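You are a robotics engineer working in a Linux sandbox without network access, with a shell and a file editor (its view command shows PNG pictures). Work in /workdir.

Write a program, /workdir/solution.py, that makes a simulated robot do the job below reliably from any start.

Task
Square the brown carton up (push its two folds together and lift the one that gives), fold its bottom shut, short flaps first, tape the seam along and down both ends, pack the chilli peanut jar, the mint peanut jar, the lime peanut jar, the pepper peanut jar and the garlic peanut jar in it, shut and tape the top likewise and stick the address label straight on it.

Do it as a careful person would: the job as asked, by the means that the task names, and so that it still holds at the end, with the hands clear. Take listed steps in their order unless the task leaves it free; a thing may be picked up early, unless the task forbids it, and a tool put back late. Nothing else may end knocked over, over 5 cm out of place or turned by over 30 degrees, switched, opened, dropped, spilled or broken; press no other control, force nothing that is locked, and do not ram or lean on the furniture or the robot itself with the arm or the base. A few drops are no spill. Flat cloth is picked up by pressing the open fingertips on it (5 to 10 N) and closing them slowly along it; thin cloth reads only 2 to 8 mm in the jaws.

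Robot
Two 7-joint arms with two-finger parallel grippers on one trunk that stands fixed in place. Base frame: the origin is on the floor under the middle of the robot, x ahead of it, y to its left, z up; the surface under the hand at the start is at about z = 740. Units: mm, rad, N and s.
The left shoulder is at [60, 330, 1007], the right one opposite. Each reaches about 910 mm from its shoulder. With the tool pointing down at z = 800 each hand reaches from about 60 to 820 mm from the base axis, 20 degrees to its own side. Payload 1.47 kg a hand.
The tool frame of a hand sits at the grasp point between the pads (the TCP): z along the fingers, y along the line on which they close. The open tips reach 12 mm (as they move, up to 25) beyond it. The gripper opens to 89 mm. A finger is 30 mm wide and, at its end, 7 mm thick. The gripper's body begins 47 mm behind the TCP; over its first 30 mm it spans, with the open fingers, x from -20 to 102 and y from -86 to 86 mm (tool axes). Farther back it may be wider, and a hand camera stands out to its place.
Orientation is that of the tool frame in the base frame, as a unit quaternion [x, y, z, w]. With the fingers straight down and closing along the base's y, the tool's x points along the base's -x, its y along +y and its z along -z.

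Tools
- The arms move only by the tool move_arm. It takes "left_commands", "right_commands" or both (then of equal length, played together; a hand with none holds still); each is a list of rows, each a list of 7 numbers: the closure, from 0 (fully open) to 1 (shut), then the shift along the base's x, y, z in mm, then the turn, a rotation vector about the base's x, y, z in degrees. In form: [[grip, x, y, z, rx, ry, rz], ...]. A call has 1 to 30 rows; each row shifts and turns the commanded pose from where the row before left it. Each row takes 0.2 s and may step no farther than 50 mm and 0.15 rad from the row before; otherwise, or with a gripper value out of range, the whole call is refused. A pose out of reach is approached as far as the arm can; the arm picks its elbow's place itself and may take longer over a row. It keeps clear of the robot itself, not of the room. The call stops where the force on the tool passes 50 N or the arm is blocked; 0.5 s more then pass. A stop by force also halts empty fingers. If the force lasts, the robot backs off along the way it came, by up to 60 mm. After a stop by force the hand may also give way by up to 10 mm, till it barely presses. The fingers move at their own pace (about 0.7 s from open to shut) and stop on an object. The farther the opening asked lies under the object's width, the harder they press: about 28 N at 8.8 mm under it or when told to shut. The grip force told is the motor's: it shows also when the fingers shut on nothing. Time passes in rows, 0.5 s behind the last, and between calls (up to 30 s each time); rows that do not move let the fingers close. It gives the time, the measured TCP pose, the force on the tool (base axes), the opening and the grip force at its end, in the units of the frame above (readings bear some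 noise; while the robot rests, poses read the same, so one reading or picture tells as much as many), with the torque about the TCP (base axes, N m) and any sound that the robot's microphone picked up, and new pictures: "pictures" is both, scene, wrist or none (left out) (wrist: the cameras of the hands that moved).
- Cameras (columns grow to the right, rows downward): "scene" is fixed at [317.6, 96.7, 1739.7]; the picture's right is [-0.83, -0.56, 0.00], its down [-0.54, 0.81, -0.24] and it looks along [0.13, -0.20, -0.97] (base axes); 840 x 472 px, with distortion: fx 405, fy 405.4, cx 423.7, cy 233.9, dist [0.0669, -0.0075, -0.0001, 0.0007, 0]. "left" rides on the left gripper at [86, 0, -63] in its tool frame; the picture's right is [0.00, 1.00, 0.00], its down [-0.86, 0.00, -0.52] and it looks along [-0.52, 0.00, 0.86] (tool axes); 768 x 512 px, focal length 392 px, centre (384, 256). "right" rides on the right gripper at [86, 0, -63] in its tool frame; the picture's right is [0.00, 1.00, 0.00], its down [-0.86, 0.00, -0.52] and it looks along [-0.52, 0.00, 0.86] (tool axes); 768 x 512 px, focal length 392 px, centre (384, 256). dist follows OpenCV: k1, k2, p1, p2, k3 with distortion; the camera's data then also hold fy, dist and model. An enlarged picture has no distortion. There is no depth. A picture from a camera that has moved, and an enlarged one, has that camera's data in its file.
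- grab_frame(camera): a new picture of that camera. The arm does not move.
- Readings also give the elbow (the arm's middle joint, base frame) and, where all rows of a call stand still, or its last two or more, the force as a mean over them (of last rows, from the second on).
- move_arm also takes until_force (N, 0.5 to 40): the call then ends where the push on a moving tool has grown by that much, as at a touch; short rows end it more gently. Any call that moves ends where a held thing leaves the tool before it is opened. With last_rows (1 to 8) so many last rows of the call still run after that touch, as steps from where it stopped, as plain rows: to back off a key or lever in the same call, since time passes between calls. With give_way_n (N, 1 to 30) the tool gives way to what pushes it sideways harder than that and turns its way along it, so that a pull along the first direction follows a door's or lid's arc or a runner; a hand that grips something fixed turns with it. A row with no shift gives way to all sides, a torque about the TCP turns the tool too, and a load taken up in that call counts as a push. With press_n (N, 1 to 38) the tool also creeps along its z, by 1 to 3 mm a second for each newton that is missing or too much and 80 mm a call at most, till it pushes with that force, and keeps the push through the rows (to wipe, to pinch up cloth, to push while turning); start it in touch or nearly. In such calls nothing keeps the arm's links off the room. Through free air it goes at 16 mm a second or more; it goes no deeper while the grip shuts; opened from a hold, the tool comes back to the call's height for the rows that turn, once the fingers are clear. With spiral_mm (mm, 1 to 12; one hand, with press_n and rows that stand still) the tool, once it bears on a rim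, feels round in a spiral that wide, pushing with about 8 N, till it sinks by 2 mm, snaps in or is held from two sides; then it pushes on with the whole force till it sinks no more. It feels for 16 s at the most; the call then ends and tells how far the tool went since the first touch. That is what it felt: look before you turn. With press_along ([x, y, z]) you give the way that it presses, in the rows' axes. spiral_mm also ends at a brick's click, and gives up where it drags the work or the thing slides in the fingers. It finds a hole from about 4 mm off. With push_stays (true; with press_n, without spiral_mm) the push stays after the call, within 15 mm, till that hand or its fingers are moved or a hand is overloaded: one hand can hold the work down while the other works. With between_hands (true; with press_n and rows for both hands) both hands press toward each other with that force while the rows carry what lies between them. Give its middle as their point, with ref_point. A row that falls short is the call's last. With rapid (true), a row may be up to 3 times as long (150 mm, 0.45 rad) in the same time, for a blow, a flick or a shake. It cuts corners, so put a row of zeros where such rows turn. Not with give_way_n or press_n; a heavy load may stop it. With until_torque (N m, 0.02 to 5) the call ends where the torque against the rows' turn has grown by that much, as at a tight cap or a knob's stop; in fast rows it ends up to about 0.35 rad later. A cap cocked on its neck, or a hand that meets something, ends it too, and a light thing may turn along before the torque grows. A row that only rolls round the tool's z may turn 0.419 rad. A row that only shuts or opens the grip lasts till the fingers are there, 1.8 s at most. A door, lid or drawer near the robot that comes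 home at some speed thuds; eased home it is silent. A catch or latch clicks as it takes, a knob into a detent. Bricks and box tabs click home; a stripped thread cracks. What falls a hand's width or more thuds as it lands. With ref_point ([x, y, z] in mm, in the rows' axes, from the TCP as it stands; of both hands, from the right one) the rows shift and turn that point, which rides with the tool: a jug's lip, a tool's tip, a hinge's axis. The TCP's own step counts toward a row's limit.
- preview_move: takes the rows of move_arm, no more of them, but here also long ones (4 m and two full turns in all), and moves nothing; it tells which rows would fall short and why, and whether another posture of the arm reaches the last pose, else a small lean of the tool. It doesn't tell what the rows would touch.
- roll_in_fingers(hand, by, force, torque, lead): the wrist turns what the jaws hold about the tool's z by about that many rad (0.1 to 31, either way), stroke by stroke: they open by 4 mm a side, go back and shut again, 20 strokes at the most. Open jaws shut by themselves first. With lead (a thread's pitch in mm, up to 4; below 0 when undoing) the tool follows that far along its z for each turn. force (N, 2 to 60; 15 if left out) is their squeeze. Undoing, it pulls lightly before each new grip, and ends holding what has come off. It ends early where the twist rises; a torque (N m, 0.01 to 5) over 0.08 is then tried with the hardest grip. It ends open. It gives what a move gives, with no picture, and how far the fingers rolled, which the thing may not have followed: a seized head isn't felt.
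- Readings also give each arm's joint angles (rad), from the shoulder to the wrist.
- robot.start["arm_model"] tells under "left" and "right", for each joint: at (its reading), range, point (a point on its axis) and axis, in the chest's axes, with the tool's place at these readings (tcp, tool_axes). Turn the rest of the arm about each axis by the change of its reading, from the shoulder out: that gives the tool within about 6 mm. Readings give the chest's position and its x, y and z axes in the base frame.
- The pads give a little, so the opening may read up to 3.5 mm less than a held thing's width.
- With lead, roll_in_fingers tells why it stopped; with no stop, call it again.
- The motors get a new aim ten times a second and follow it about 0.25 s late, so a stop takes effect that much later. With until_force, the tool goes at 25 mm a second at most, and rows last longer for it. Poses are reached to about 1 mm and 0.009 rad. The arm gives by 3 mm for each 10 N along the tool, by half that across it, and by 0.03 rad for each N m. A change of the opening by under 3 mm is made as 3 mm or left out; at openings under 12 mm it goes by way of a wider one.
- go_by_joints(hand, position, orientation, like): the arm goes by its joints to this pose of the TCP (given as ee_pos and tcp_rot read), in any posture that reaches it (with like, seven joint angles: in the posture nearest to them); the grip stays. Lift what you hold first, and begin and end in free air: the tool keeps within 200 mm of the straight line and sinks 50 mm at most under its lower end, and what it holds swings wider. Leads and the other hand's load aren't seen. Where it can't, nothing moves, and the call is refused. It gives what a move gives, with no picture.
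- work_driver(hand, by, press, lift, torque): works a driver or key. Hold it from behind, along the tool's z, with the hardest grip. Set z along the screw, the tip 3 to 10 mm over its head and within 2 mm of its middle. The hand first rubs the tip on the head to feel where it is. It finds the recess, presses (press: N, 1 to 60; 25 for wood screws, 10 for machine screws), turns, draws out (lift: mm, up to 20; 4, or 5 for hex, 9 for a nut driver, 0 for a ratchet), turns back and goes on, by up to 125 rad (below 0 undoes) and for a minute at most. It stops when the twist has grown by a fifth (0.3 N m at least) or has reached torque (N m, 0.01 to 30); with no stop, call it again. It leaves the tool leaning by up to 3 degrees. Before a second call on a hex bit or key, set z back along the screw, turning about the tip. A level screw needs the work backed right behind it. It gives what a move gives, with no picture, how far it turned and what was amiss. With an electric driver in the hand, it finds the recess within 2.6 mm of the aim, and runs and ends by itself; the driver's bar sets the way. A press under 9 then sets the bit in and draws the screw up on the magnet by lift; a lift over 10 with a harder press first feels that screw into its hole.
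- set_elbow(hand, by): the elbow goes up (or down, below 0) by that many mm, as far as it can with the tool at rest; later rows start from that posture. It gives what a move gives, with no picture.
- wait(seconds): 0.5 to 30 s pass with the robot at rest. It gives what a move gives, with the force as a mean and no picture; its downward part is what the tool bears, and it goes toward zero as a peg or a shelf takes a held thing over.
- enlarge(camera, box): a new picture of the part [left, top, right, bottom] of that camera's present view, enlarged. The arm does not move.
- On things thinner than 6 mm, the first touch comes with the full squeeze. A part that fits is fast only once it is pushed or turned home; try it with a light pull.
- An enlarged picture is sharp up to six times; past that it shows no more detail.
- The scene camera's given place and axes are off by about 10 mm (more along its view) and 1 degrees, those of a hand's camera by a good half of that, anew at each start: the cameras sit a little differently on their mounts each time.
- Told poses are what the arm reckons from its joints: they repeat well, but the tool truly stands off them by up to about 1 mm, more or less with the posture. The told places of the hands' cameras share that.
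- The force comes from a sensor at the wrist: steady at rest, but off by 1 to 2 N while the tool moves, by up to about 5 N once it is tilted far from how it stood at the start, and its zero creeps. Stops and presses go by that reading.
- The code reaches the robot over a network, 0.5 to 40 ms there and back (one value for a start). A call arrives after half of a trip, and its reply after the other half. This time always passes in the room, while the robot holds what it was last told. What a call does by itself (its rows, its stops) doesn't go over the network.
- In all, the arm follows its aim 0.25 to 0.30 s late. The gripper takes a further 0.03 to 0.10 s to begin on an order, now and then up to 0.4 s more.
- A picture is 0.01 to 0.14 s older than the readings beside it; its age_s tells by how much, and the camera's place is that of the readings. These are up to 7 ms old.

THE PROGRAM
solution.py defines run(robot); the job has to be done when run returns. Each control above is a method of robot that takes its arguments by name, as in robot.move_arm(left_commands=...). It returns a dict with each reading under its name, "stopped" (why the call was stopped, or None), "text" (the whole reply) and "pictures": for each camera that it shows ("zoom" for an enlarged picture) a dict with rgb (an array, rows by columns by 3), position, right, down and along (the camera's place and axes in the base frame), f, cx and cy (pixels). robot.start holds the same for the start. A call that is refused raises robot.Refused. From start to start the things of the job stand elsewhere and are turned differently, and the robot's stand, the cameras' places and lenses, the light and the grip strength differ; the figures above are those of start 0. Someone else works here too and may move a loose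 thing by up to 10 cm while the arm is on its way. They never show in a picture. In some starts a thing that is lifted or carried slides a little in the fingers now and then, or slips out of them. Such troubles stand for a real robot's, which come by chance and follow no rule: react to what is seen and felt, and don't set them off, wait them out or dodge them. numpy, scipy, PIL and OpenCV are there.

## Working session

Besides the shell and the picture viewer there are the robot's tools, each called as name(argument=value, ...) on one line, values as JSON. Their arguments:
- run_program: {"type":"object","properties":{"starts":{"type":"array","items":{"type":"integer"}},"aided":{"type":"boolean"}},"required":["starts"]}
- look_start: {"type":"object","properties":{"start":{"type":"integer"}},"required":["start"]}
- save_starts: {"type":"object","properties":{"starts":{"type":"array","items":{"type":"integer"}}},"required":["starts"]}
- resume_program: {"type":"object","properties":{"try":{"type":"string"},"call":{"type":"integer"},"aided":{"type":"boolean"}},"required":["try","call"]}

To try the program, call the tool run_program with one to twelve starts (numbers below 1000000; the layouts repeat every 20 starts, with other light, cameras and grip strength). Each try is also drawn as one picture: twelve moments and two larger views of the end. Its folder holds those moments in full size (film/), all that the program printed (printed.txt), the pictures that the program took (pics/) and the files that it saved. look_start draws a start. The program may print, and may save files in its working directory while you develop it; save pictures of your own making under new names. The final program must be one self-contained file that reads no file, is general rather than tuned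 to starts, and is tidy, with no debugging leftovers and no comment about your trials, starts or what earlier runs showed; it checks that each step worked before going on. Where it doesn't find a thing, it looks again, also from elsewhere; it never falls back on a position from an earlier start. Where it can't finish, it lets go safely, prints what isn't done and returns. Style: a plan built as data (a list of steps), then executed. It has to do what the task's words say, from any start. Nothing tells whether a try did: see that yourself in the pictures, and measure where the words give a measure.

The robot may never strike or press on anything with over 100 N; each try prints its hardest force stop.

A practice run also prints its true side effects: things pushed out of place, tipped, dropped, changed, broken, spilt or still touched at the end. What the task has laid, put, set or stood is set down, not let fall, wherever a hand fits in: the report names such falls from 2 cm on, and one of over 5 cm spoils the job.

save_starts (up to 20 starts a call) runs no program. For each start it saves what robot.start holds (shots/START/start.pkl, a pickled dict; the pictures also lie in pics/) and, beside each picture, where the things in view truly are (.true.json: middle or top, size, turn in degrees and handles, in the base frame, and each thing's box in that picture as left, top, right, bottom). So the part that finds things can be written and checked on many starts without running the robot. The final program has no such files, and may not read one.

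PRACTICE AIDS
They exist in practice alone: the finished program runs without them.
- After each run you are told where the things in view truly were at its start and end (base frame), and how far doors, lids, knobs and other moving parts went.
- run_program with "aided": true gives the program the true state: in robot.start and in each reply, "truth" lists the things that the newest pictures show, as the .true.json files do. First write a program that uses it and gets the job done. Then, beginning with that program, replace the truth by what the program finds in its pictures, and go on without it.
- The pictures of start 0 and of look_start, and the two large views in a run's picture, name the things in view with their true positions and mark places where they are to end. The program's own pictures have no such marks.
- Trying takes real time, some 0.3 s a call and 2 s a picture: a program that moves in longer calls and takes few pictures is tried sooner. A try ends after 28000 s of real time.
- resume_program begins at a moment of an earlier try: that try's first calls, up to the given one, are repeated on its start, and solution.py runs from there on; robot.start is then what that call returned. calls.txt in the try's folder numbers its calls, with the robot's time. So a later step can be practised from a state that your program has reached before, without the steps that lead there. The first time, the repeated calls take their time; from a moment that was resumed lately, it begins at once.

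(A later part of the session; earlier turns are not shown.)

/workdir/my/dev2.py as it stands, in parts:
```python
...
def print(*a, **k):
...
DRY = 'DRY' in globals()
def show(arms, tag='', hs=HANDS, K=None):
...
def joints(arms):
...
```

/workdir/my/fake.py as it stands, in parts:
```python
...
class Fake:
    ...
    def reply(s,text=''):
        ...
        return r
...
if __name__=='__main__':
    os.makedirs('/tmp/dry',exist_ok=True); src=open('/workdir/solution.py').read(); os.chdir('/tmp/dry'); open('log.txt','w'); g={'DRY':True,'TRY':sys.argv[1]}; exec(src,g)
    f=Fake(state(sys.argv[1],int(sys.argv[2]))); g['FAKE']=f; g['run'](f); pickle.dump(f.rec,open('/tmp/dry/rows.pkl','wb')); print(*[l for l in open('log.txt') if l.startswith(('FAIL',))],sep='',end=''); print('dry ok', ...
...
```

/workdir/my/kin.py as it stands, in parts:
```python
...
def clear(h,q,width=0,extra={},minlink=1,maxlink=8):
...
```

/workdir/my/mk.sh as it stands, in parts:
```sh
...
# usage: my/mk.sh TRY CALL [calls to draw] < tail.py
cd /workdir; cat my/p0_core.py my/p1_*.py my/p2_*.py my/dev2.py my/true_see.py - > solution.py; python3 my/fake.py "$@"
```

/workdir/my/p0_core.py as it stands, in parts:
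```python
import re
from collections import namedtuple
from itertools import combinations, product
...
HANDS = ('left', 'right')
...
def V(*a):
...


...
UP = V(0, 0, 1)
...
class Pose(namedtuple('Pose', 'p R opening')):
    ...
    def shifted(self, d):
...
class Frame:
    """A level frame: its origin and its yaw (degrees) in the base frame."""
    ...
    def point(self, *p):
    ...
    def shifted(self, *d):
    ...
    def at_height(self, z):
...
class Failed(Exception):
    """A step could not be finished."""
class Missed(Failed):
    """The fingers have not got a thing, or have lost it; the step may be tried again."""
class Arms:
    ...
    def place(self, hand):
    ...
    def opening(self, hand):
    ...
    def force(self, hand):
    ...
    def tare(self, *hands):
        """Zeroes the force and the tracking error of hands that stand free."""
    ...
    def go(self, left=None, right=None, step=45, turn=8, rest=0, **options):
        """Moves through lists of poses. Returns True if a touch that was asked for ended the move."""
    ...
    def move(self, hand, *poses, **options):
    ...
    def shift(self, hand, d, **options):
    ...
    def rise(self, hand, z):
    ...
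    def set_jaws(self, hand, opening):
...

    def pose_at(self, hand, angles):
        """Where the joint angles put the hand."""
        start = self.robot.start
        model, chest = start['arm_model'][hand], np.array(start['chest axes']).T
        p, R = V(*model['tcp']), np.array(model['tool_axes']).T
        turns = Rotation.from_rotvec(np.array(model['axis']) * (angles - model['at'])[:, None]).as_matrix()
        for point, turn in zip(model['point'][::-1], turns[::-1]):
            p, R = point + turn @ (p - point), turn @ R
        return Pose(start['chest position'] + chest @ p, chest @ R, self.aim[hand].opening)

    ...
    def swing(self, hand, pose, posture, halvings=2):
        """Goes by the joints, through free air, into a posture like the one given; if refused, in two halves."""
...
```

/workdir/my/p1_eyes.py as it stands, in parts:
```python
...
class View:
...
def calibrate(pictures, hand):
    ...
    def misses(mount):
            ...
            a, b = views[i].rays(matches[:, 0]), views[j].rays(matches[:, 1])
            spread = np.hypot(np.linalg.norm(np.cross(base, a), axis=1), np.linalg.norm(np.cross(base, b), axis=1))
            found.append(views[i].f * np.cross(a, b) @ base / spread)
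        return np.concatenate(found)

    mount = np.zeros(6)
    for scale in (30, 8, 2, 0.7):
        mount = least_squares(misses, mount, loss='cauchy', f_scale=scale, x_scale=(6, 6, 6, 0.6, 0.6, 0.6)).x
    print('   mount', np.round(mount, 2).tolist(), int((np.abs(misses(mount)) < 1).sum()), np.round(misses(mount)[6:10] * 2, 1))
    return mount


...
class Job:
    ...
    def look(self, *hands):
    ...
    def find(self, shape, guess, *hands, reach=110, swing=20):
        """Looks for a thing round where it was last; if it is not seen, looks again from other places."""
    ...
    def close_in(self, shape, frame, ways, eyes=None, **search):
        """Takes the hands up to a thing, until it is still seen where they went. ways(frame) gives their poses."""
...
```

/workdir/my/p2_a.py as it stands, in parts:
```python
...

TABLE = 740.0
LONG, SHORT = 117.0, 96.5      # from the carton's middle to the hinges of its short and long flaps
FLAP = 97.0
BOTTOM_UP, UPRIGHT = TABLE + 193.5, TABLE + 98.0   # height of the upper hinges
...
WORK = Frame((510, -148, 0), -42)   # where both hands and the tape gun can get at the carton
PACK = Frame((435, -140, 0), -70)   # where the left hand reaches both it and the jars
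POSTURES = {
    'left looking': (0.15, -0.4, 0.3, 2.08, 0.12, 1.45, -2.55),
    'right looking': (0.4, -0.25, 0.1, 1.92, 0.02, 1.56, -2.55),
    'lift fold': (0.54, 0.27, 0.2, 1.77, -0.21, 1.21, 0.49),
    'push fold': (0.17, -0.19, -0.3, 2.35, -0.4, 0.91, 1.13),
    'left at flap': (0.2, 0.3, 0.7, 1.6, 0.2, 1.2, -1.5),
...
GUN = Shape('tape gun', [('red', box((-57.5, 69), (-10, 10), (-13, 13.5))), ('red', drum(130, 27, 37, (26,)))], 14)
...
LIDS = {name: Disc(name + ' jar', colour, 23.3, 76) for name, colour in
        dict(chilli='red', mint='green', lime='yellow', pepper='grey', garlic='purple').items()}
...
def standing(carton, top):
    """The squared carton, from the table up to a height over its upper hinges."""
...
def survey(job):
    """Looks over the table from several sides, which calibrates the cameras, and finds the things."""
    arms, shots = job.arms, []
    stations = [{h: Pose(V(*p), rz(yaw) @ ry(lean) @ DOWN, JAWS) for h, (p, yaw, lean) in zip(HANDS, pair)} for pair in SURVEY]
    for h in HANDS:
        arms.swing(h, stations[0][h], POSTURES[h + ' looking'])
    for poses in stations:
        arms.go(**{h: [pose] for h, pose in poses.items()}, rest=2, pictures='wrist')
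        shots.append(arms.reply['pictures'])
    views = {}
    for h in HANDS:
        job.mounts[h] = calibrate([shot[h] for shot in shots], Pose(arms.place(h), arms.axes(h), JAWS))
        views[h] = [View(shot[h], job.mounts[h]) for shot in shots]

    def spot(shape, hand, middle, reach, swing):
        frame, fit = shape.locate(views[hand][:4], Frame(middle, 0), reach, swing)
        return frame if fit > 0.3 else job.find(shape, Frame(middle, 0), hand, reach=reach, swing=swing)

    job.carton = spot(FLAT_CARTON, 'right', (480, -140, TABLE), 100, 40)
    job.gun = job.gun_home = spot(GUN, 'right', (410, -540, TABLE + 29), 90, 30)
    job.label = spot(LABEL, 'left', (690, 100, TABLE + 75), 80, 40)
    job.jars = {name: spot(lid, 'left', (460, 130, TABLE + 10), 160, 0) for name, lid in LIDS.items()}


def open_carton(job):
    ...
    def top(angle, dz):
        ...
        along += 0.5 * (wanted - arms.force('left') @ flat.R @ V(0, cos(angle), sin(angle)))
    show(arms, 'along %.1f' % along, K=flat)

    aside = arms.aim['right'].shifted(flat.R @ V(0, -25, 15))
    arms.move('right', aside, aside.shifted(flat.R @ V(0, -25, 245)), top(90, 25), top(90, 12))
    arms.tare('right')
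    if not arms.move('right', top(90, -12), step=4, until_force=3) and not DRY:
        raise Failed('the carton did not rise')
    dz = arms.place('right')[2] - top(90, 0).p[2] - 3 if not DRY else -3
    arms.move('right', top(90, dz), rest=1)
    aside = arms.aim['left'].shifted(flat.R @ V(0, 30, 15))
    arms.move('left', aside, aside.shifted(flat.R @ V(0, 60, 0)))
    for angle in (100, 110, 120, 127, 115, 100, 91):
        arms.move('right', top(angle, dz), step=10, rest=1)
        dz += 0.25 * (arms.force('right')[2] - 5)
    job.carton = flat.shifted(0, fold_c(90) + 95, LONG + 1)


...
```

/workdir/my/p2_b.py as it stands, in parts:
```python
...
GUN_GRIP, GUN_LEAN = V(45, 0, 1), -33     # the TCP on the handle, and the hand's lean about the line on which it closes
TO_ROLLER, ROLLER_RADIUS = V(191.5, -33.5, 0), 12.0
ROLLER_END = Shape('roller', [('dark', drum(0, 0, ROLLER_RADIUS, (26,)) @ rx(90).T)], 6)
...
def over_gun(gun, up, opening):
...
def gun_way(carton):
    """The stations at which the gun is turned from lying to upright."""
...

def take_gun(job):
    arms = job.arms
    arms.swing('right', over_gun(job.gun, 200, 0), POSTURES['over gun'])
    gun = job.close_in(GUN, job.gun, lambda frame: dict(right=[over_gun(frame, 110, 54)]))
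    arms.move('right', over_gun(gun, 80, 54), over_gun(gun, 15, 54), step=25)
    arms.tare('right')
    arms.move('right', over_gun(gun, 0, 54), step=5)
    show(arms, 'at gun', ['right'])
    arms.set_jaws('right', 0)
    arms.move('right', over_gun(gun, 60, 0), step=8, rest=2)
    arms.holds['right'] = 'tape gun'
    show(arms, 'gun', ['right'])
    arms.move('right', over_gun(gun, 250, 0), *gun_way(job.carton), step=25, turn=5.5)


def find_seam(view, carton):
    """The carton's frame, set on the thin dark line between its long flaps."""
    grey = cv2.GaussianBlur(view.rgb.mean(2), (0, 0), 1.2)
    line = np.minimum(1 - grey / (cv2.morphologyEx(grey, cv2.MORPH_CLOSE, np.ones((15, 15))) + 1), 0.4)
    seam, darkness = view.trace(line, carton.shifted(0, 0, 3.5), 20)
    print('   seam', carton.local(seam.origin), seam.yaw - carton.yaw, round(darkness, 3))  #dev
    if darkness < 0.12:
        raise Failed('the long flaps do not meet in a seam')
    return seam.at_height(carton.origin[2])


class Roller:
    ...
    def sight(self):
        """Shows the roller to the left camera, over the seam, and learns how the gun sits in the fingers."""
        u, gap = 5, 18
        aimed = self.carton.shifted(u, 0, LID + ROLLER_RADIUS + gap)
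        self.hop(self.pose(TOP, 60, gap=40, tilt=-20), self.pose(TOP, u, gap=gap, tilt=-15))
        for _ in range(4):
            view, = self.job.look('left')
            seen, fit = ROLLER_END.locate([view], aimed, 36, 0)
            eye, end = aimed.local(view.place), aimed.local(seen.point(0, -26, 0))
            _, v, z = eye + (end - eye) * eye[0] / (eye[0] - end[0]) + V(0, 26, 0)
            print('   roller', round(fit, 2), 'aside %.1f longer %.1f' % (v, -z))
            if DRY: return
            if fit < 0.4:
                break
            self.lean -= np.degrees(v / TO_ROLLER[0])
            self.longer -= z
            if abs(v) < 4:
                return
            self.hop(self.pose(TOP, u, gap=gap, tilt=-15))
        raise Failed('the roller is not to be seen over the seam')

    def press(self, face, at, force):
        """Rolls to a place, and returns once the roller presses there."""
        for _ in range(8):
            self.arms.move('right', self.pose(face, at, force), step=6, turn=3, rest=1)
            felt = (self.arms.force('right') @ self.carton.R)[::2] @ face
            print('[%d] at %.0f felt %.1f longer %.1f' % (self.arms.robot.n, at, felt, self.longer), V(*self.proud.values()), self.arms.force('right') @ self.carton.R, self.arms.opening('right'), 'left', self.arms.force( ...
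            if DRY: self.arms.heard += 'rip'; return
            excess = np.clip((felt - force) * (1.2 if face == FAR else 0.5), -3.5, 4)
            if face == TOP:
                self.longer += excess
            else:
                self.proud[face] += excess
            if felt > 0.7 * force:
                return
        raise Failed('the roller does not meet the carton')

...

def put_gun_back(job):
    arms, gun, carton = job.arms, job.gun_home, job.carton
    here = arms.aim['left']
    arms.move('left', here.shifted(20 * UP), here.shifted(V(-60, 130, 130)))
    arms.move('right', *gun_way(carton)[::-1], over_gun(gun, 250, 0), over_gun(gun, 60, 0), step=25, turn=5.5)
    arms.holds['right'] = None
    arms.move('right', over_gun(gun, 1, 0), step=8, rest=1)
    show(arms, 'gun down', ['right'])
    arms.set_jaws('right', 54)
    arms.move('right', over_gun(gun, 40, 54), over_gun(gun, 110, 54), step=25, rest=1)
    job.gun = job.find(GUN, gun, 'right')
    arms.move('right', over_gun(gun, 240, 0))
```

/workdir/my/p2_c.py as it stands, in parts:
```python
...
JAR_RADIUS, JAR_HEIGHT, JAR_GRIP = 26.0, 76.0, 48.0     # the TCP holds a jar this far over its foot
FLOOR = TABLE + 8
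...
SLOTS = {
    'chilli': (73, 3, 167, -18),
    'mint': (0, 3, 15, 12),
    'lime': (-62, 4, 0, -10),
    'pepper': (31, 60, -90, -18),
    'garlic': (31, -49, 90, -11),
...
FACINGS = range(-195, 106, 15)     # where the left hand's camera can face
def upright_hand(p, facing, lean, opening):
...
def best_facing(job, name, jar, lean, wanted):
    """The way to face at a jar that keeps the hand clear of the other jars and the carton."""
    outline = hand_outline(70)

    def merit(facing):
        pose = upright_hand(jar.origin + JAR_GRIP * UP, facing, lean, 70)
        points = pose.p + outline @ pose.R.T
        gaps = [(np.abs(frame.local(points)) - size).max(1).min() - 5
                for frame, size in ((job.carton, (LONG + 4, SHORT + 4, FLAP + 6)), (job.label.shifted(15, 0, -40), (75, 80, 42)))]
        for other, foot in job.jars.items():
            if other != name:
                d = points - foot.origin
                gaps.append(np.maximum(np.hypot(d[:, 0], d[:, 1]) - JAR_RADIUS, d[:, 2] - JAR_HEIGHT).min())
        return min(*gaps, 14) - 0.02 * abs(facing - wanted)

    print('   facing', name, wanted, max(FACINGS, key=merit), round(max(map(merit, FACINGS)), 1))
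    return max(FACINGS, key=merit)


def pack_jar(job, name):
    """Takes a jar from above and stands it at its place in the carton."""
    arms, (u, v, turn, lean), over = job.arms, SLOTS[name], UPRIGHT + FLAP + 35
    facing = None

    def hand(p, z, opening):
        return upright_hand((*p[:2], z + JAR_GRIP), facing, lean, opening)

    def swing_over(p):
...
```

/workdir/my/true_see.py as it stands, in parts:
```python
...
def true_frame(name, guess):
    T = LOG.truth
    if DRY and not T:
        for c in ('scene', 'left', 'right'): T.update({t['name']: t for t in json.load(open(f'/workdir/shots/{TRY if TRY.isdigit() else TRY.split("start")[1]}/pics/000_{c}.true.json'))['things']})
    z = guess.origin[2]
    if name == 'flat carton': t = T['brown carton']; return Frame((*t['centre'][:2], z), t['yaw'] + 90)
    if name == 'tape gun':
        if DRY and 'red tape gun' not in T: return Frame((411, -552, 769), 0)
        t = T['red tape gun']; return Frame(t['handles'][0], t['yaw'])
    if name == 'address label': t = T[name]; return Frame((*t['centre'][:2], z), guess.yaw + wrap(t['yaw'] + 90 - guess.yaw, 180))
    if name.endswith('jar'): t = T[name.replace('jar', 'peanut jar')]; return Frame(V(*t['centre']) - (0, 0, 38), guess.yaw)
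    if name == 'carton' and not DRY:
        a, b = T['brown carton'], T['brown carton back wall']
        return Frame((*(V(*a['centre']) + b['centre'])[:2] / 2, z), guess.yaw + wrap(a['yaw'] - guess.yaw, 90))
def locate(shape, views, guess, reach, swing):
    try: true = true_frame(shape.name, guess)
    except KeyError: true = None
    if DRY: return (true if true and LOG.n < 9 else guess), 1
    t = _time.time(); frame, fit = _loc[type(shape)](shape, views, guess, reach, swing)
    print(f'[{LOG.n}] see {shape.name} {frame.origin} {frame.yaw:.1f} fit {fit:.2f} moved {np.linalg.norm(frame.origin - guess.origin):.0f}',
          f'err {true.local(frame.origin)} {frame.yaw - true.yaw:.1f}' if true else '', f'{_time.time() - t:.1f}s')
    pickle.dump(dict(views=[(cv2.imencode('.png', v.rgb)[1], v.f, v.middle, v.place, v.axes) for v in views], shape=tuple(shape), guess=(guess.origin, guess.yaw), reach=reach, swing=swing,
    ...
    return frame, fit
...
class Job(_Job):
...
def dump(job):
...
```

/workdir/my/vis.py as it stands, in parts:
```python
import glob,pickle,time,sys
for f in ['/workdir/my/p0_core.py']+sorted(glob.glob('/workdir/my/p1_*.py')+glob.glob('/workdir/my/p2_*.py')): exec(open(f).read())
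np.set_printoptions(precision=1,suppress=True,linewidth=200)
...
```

```bash
cd /workdir; python3 - <<'E'
import re
def sub(p,a,b,n=1):
    s=open(p).read(); assert s.count(a)>=1,(p,a); open(p,'w').write(s.replace(a,b) if n==0 else s.replace(a,b,n))
p='/workdir/my/p2_b.py'; s=open(p).read()
a=s.index('def take_gun'); b=s.index('def find_seam')
s=s[:a]+'''def take_gun(job):
    """Takes the gun by its handle and turns it upright over the carton."""
    arms = job.arms
    arms.swing('right', over_gun(job.gun, 200, 0), POSTURES['over gun'])
    gun = job.gun = job.close_in(GUN, job.gun, lambda frame: dict(right=[over_gun(frame, 110, 54)]))
    job.gun_home = job.gun_home or gun
    arms.move('right', over_gun(gun, 80, 54), over_gun(gun, 15, 54), step=25)
    arms.move('right', over_gun(gun, 0, 54), step=5)
    arms.grasp('right', GUN.name, GUN_HANDLE)
    arms.move('right', over_gun(gun, 60, 0), step=8, rest=2)
    show(arms, 'gun', ['right'])
    arms.move('right', over_gun(gun, 250, 0), *gun_way(job.carton), step=25, turn=5.5)


'''+s[b:]
a=s.index('def put_gun_back')
s=s[:a]+'''def put_gun_back(job):
    """Takes the left hand off the carton, and lays the gun where it was."""
    arms, gun, carton = job.arms, job.gun_home, job.carton
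    here = arms.aim['left']
    arms.move('left', here.shifted(20 * UP), here.shifted(V(-60, 130, 130)))
    arms.move('right', *gun_way(carton)[::-1], over_gun(gun, 250, 0), over_gun(gun, 60, 0), step=25, turn=5.5)
    arms.move('right', over_gun(gun, 1, 0), step=8, rest=1)
    show(arms, 'gun down', ['right'])
    arms.release('right', 54)
    arms.move('right', over_gun(gun, 40, 54), over_gun(gun, 110, 54), step=25, rest=1)
    job.gun, job.gun_home = job.find(GUN, gun, 'right'), None
    arms.move('right', over_gun(gun, 240, 0))
'''
s=s.replace("TO_ROLLER, ROLLER_RADIUS =","GUN_HANDLE = 22.0                         # its width\nTO_ROLLER, ROLLER_RADIUS =")
s=s.replace("round(fit, 2), 'aside %.1f longer %.1f' % (v, -z))","round(fit, 2), 'aside %.1f longer %.1f' % (v, -z))  #dev").replace("if DRY: return\n","if DRY: return  #dev\n").replace("'left', self.arms.force('left') @ self.carton.R)","'left', self.arms.force('left') @ self.carton.R)  #dev").replace("+= 'rip'; return","+= 'rip'; return  #dev").replace("            job.look('left')\n","            job.look('left')  #dev\n")
open(p,'w').write(s)

sub('/workdir/my/p0_core.py','''    def pose_at(self''','''    def grasp(self, hand, name, width):
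        """Shuts the fingers on a thing; if they do not stop at its width, opens them and draws back."""
        before = self.aim[hand]
        self.set_jaws(hand, 0)
        if abs(self.opening(hand) - width) > 3.5 and not DRY:
            self.move(hand, before)
            self.shift(hand, 90 * UP, step=20)
            raise Missed('the %s is not between the fingers' % name)
        self.holds[hand] = name

    def release(self, hand, opening):
        self.holds[hand] = None
        self.set_jaws(hand, opening)

    def pose_at(self''')
sub('/workdir/my/p1_eyes.py',"np.round(misses(mount)[6:10] * 2, 1))","np.round(misses(mount)[6:10] * 2, 1))  #dev")
sub('/workdir/my/p2_a.py',"job.gun = job.gun_home = spot","job.gun = spot")
sub('/workdir/my/p2_a.py',"TABLE = 740.0","TABLE, TABLE_EDGE = 740.0, 295.0")
sub('/workdir/my/p2_a.py',"""    dz = arms.place('right')[2] - top(90, 0).p[2] - 3 if not DRY else -3
""","""    dz = arms.place('right')[2] - top(90, 0).p[2] - 3
    if DRY: dz = -3  #dev
""")

p='/workdir/my/p2_c.py'; s=open(p).read()
s=s.replace("round(max(map(merit, FACINGS)), 1))","round(max(map(merit, FACINGS)), 1))  #dev")
a=s.index('def pack_jar(')
s=s[:a]+'''def clear_for_packing(job):
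    job.arms.shift('right', V(0, -120, 30))


def pack_jar(job, name):
    """Takes a jar from above, stands it at its place in the carton and looks that it stands there."""
    arms, lid, (u, v, turn, lean) = job.arms, LIDS[name], SLOTS[name]
    over, facing = UPRIGHT + FLAP + 35, None

    def hand(p, z, opening):
        return upright_hand((*p[:2], z + JAR_GRIP), facing, lean, opening)

    def swing_over(p):
        arms.rise('left', over + JAR_GRIP)
        arms.swing('left', hand(p, over, 0), POSTURES['over jars'] + np.radians(facing) * np.eye(7)[6])

    def above(jar):
        nonlocal facing
        if jar.origin[0] < TABLE_EDGE:
            raise Failed('the %s is not on the table' % lid.name)
        facing = best_facing(job, name, jar, lean, job.carton.yaw + turn)
        swing_over(jar.origin)
        return dict(left=[hand(jar.origin, jar.origin[2] + 90, 70)])

    job.jars[name] = job.close_in(lid, job.jars[name], above, swing=0)
    foot = job.jars[name].origin
    arms.move('left', hand(foot, foot[2] + 60, 70), hand(foot, foot[2], 70), step=12, rest=1)
    arms.grasp('left', lid.name, 2 * JAR_RADIUS)
    arms.move('left', hand(foot, foot[2] + 20, 0), step=8, rest=2)
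    show(arms, 'lifted', ['left'])
    facing, slot = job.carton.yaw + turn, job.carton.at_height(FLOOR).point(u, v, 0)
    swing_over(slot)
    seen, fit = standing(job.carton, FLAP).locate(job.look('left'), job.carton, 110, 20)
    if fit > 0.7 and np.linalg.norm(seen.origin - job.carton.origin) > 12:
        job.carton = seen
        facing, slot = seen.yaw + turn, seen.at_height(FLOOR).point(u, v, 0)
    arms.move('left', hand(slot, over, 0), hand(slot, FLOOR + 30, 0), step=15, rest=1)
    arms.tare('left')
    if not arms.move('left', hand(slot, FLOOR - 8, 0), step=3, until_force=3) and not DRY:
        raise Failed('the %s does not meet the floor of the carton' % lid.name)
    show(arms, 'touch', ['left'])
    arms.release('left', 60)
    arms.move('left', hand(slot, FLOOR + 60, 60), step=10)
    arms.move('left', hand(slot, over, 60), step=25, rest=1)
    job.find(lid, Frame(slot, 0), 'left', reach=24, swing=0)
    del job.jars[name]
'''
open(p,'w').write(s)
E
cat > my/p3_plan.py <<'E'
# ---------------------------------------------------------------- the plan

Step = namedtuple('Step', 'goal action arguments tries', defaults=((), 1))


def shut_and_tape(side, leg):
    """The steps that shut one side; the tape reaches down each end by the leg."""
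    return [Step('square the carton for shutting its ' + side, carry_carton, (WORK,)),
            Step('fold its %s shut' % side, fold_flaps),
            Step('take the tape gun', take_gun, tries=3),
            Step('tape its ' + side, tape_seam, (leg,)),
            Step('put the tape gun back', put_gun_back)]


PLAN = [
    Step('find the things', survey),
    Step('open the flat carton', open_carton),
    Step('stand it bottom up', stand_carton),
    *shut_and_tape('bottom', 50),
    Step('turn it over', turn_over),
    Step('draw it near the jars', carry_carton, (PACK,)),
    Step('make room for packing', clear_for_packing),
    *[Step('pack the %s peanut jar' % name, pack_jar, (name,), tries=3) for name in SLOTS],
    *shut_and_tape('top', 38),
    Step('peel the address label off its feeder', take_label, tries=3),
    Step('stick it on the carton', stick_label),
    Step('rub it down', rub_label),
]


def perform(job, step):
    for left in range(step.tries, 0, -1):
        try:
            return step.action(job, *step.arguments)
        except Missed as trouble:
            if left == 1:
                raise
            print('Trying again: %s.' % trouble)


def let_go(job):
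    """Sets down what the hands hold, opens them and lifts them clear."""
    arms = job.arms

    def set_down():
        if arms.holds['right'] == GUN.name:
            arms.rise('right', job.carton.origin[2] + 230)
            return put_gun_back(job)
        busy = [h for h in HANDS if arms.holds[h]]
        if busy:
            arms.go(**{h: [arms.aim[h].shifted((TABLE + 30 - arms.aim[h].p[2]) * UP)] for h in busy}, step=5, until_force=4)

    def open_fingers():
        for h in HANDS:
            arms.release(h, arms.opening(h) + 12)

    def lift():
        arms.go(**{h: [arms.aim[h].shifted(V(0, s * 15, 0)), arms.aim[h].shifted(V(0, s * 15, 120))]
                   for h, s in zip(HANDS, (1, -1))}, step=10, until_force=8)

    for action in (set_down, open_fingers, lift):
        with suppress(Failed, job.robot.Refused):
            action()


def run(robot):
    job = Job(robot)
    for k, step in enumerate(PLAN):
        try:
            perform(job, step)
        except (Failed, robot.Refused) as trouble:
            print('Stopped: %s.' % trouble)
            let_go(job)
            print('Not done: %s.' % '; '.join(later.goal for later in PLAN[k:]))
            return
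    print('The carton is packed, taped and labelled.')
E
sed -i 's/^from collections import namedtuple/from collections import namedtuple\nfrom contextlib import suppress/' my/p0_core.py
cat >> my/true_see.py <<'E'
_perform = perform
def perform(job, step):
    try: _perform(job, step)
    except Exception as e:
        print('FAILED', step.goal, '|', e); show(job.arms); joints(job.arms)
        if not DRY:
            for c in ('left', 'right', 'scene'): job.robot.grab_frame(camera=c)
            job.robot.carton()
        raise
    print('==', PLAN.index(step), step.goal, job.robot.n, 't', round(job.arms.reply['time']), *[np.round(job.arms.reply[h + '_joint angles'], 2).tolist() for h in HANDS]); dump(job)
def resume(robot, state, first, last=99):
    job = Job(robot, state=state)
    try:
        for step in PLAN[first:last + 1]: perform(job, step)
    except (Failed, robot.Refused): pass
E
sed -i 's#my/p2_\*.py my/dev2.py#my/p2_*.py my/p3_*.py my/dev2.py#' my/mk.sh
cat > my/res.sh <<'E'
#!/bin/bash
# usage: my/res.sh RUN JOBN FIRST LAST [CALL] : builds solution.py that resumes from the dumped state, at PLAN[FIRST..LAST]
cd /workdir; d=$(ls -d runs/$1* | head -1); n=${5:-$2}
printf 'def run(robot):\n    resume(robot, %s, %s, %s)\n' "$(cat $d/job_$2.txt)" $3 $4 | my/mk.sh $(basename $d) $n
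E
cat > my/final.py <<'E'
"""builds the final solution.py, without the development lines"""
import glob,re
parts=[open(f).read().strip('\n') for f in sorted(glob.glob('/workdir/my/p[0-3]_*.py'))]
s='\n\n\n'.join(parts)+'\n'
s=''.join(l for l in s.splitlines(True) if not l.rstrip().endswith('#dev') and not re.match(r'\s*(show|snap|joints|peek)\(',l))
s=s.replace(' and not DRY','').replace(' or DRY','')
assert 'DRY' not in s
compile(s,'solution.py','exec'); open('/workdir/solution.py','w').write(s); print(len(s.splitlines()),'lines')
E
python3 my/final.py; for s in 0 7 12; do my/mk.sh $s 0 < /dev/null | grep -v "link 8" | cut -c1-200; done
```

```text
1301 lines
call 1 swing left: wall 14
call 31: pair -12.0 links (7, 8) row 11
call 33: pair -11.0 links (7, 8) row 0
call 34: pair -4.0 links (7, 8) row 0
call 35: pair 17.0 links (8, 8) row 0
call 43: left jump -0.61 row 6
call 72: pair 6.0 links (8, 8) row 8
call 73: pair 23.0 links (8, 8) row 0
call 140 swing left: sink 2
call 141 swing right: gun 8; line 10; sink -154
call 170 swing left: line -5
call 171 swing right: sink 17
call 270 swing left: pair 17
call 289: pair 6.0 links (8, 8) row 8
call 290: pair 23.0 links (8, 8) row 0
call 343: right self 11.65 row 11
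call 344: right self 7.63 row 4
call 345: right self 8.96 row 0
call 358 swing left: sink -12
dry ok 405 calls 673 s {'left': array([-0. , -0. ,  0.4,  2.6, -0.9, -0.4,  2.2]), 'right': array([ 0.2, -0. ,  0.1,  2. , -0. ,  1.2,  1. ])}
call 1 swing left: wall 2
call 31: pair -12.0 links (7, 8) row 11
call 33: pair -11.0 links (7, 8) row 0
call 34: pair -4.0 links (7, 8) row 0
call 35: pair 17.0 links (8, 8) row 0
call 43: left jump -0.72 row 7
call 72: pair 6.0 links (8, 8) row 8
call 73: pair 23.0 links (8, 8) row 0
call 140 swing left: sink 2
call 141 swing right: gun 8; line 11; sink -154
call 170 swing left: line -5
call 171 swing right: sink 17
call 270 swing left: pair 17
call 289: pair 6.0 links (8, 8) row 8
call 290: pair 23.0 links (8, 8) row 0
call 343: right self 11.63 row 11
call 344: right self 7.6 row 4
call 345: right self 8.93 row 0
call 358 swing left: sink -17
dry ok 405 calls 673 s {'left': array([-0. , -0. ,  0.4,  2.6, -0.9, -0.4,  2.2]), 'right': array([ 0.2, -0. ,  0.1,  2. , -0. ,  1.2,  1. ])}
call 1 swing left: wall 1
call 31: pair -12.0 links (7, 8) row 11
call 33: pair -11.0 links (7, 8) row 0
call 34: pair -4.0 links (7, 8) row 0
call 35: pair 17.0 links (8, 8) row 0
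call 72: pair 6.0 links (8, 8) row 8
call 73: pair 23.0 links (8, 8) row 0
call 140 swing left: sink 2
call 141 swing right: gun 8; line 11; sink -154
call 170 swing left: line -5
call 171 swing right: sink 17
call 270 swing left: pair 17
call 289: pair 6.0 links (8, 8) row 8
call 290: pair 23.0 links (8, 8) row 0
call 343: right self 11.63 row 11
call 344: right self 7.6 row 4
call 345: right self 8.93 row 0
call 358 swing left: sink -14
call 359 swing right: pair -9
dry ok 405 calls 673 s {'left': array([ 0.1, -0. ,  0.2,  2.6, -0.9, -0.4,  2.2]), 'right': array([ 0.2, -0. ,  0.1,  2. , -0. ,  1.2,  1. ])}
```

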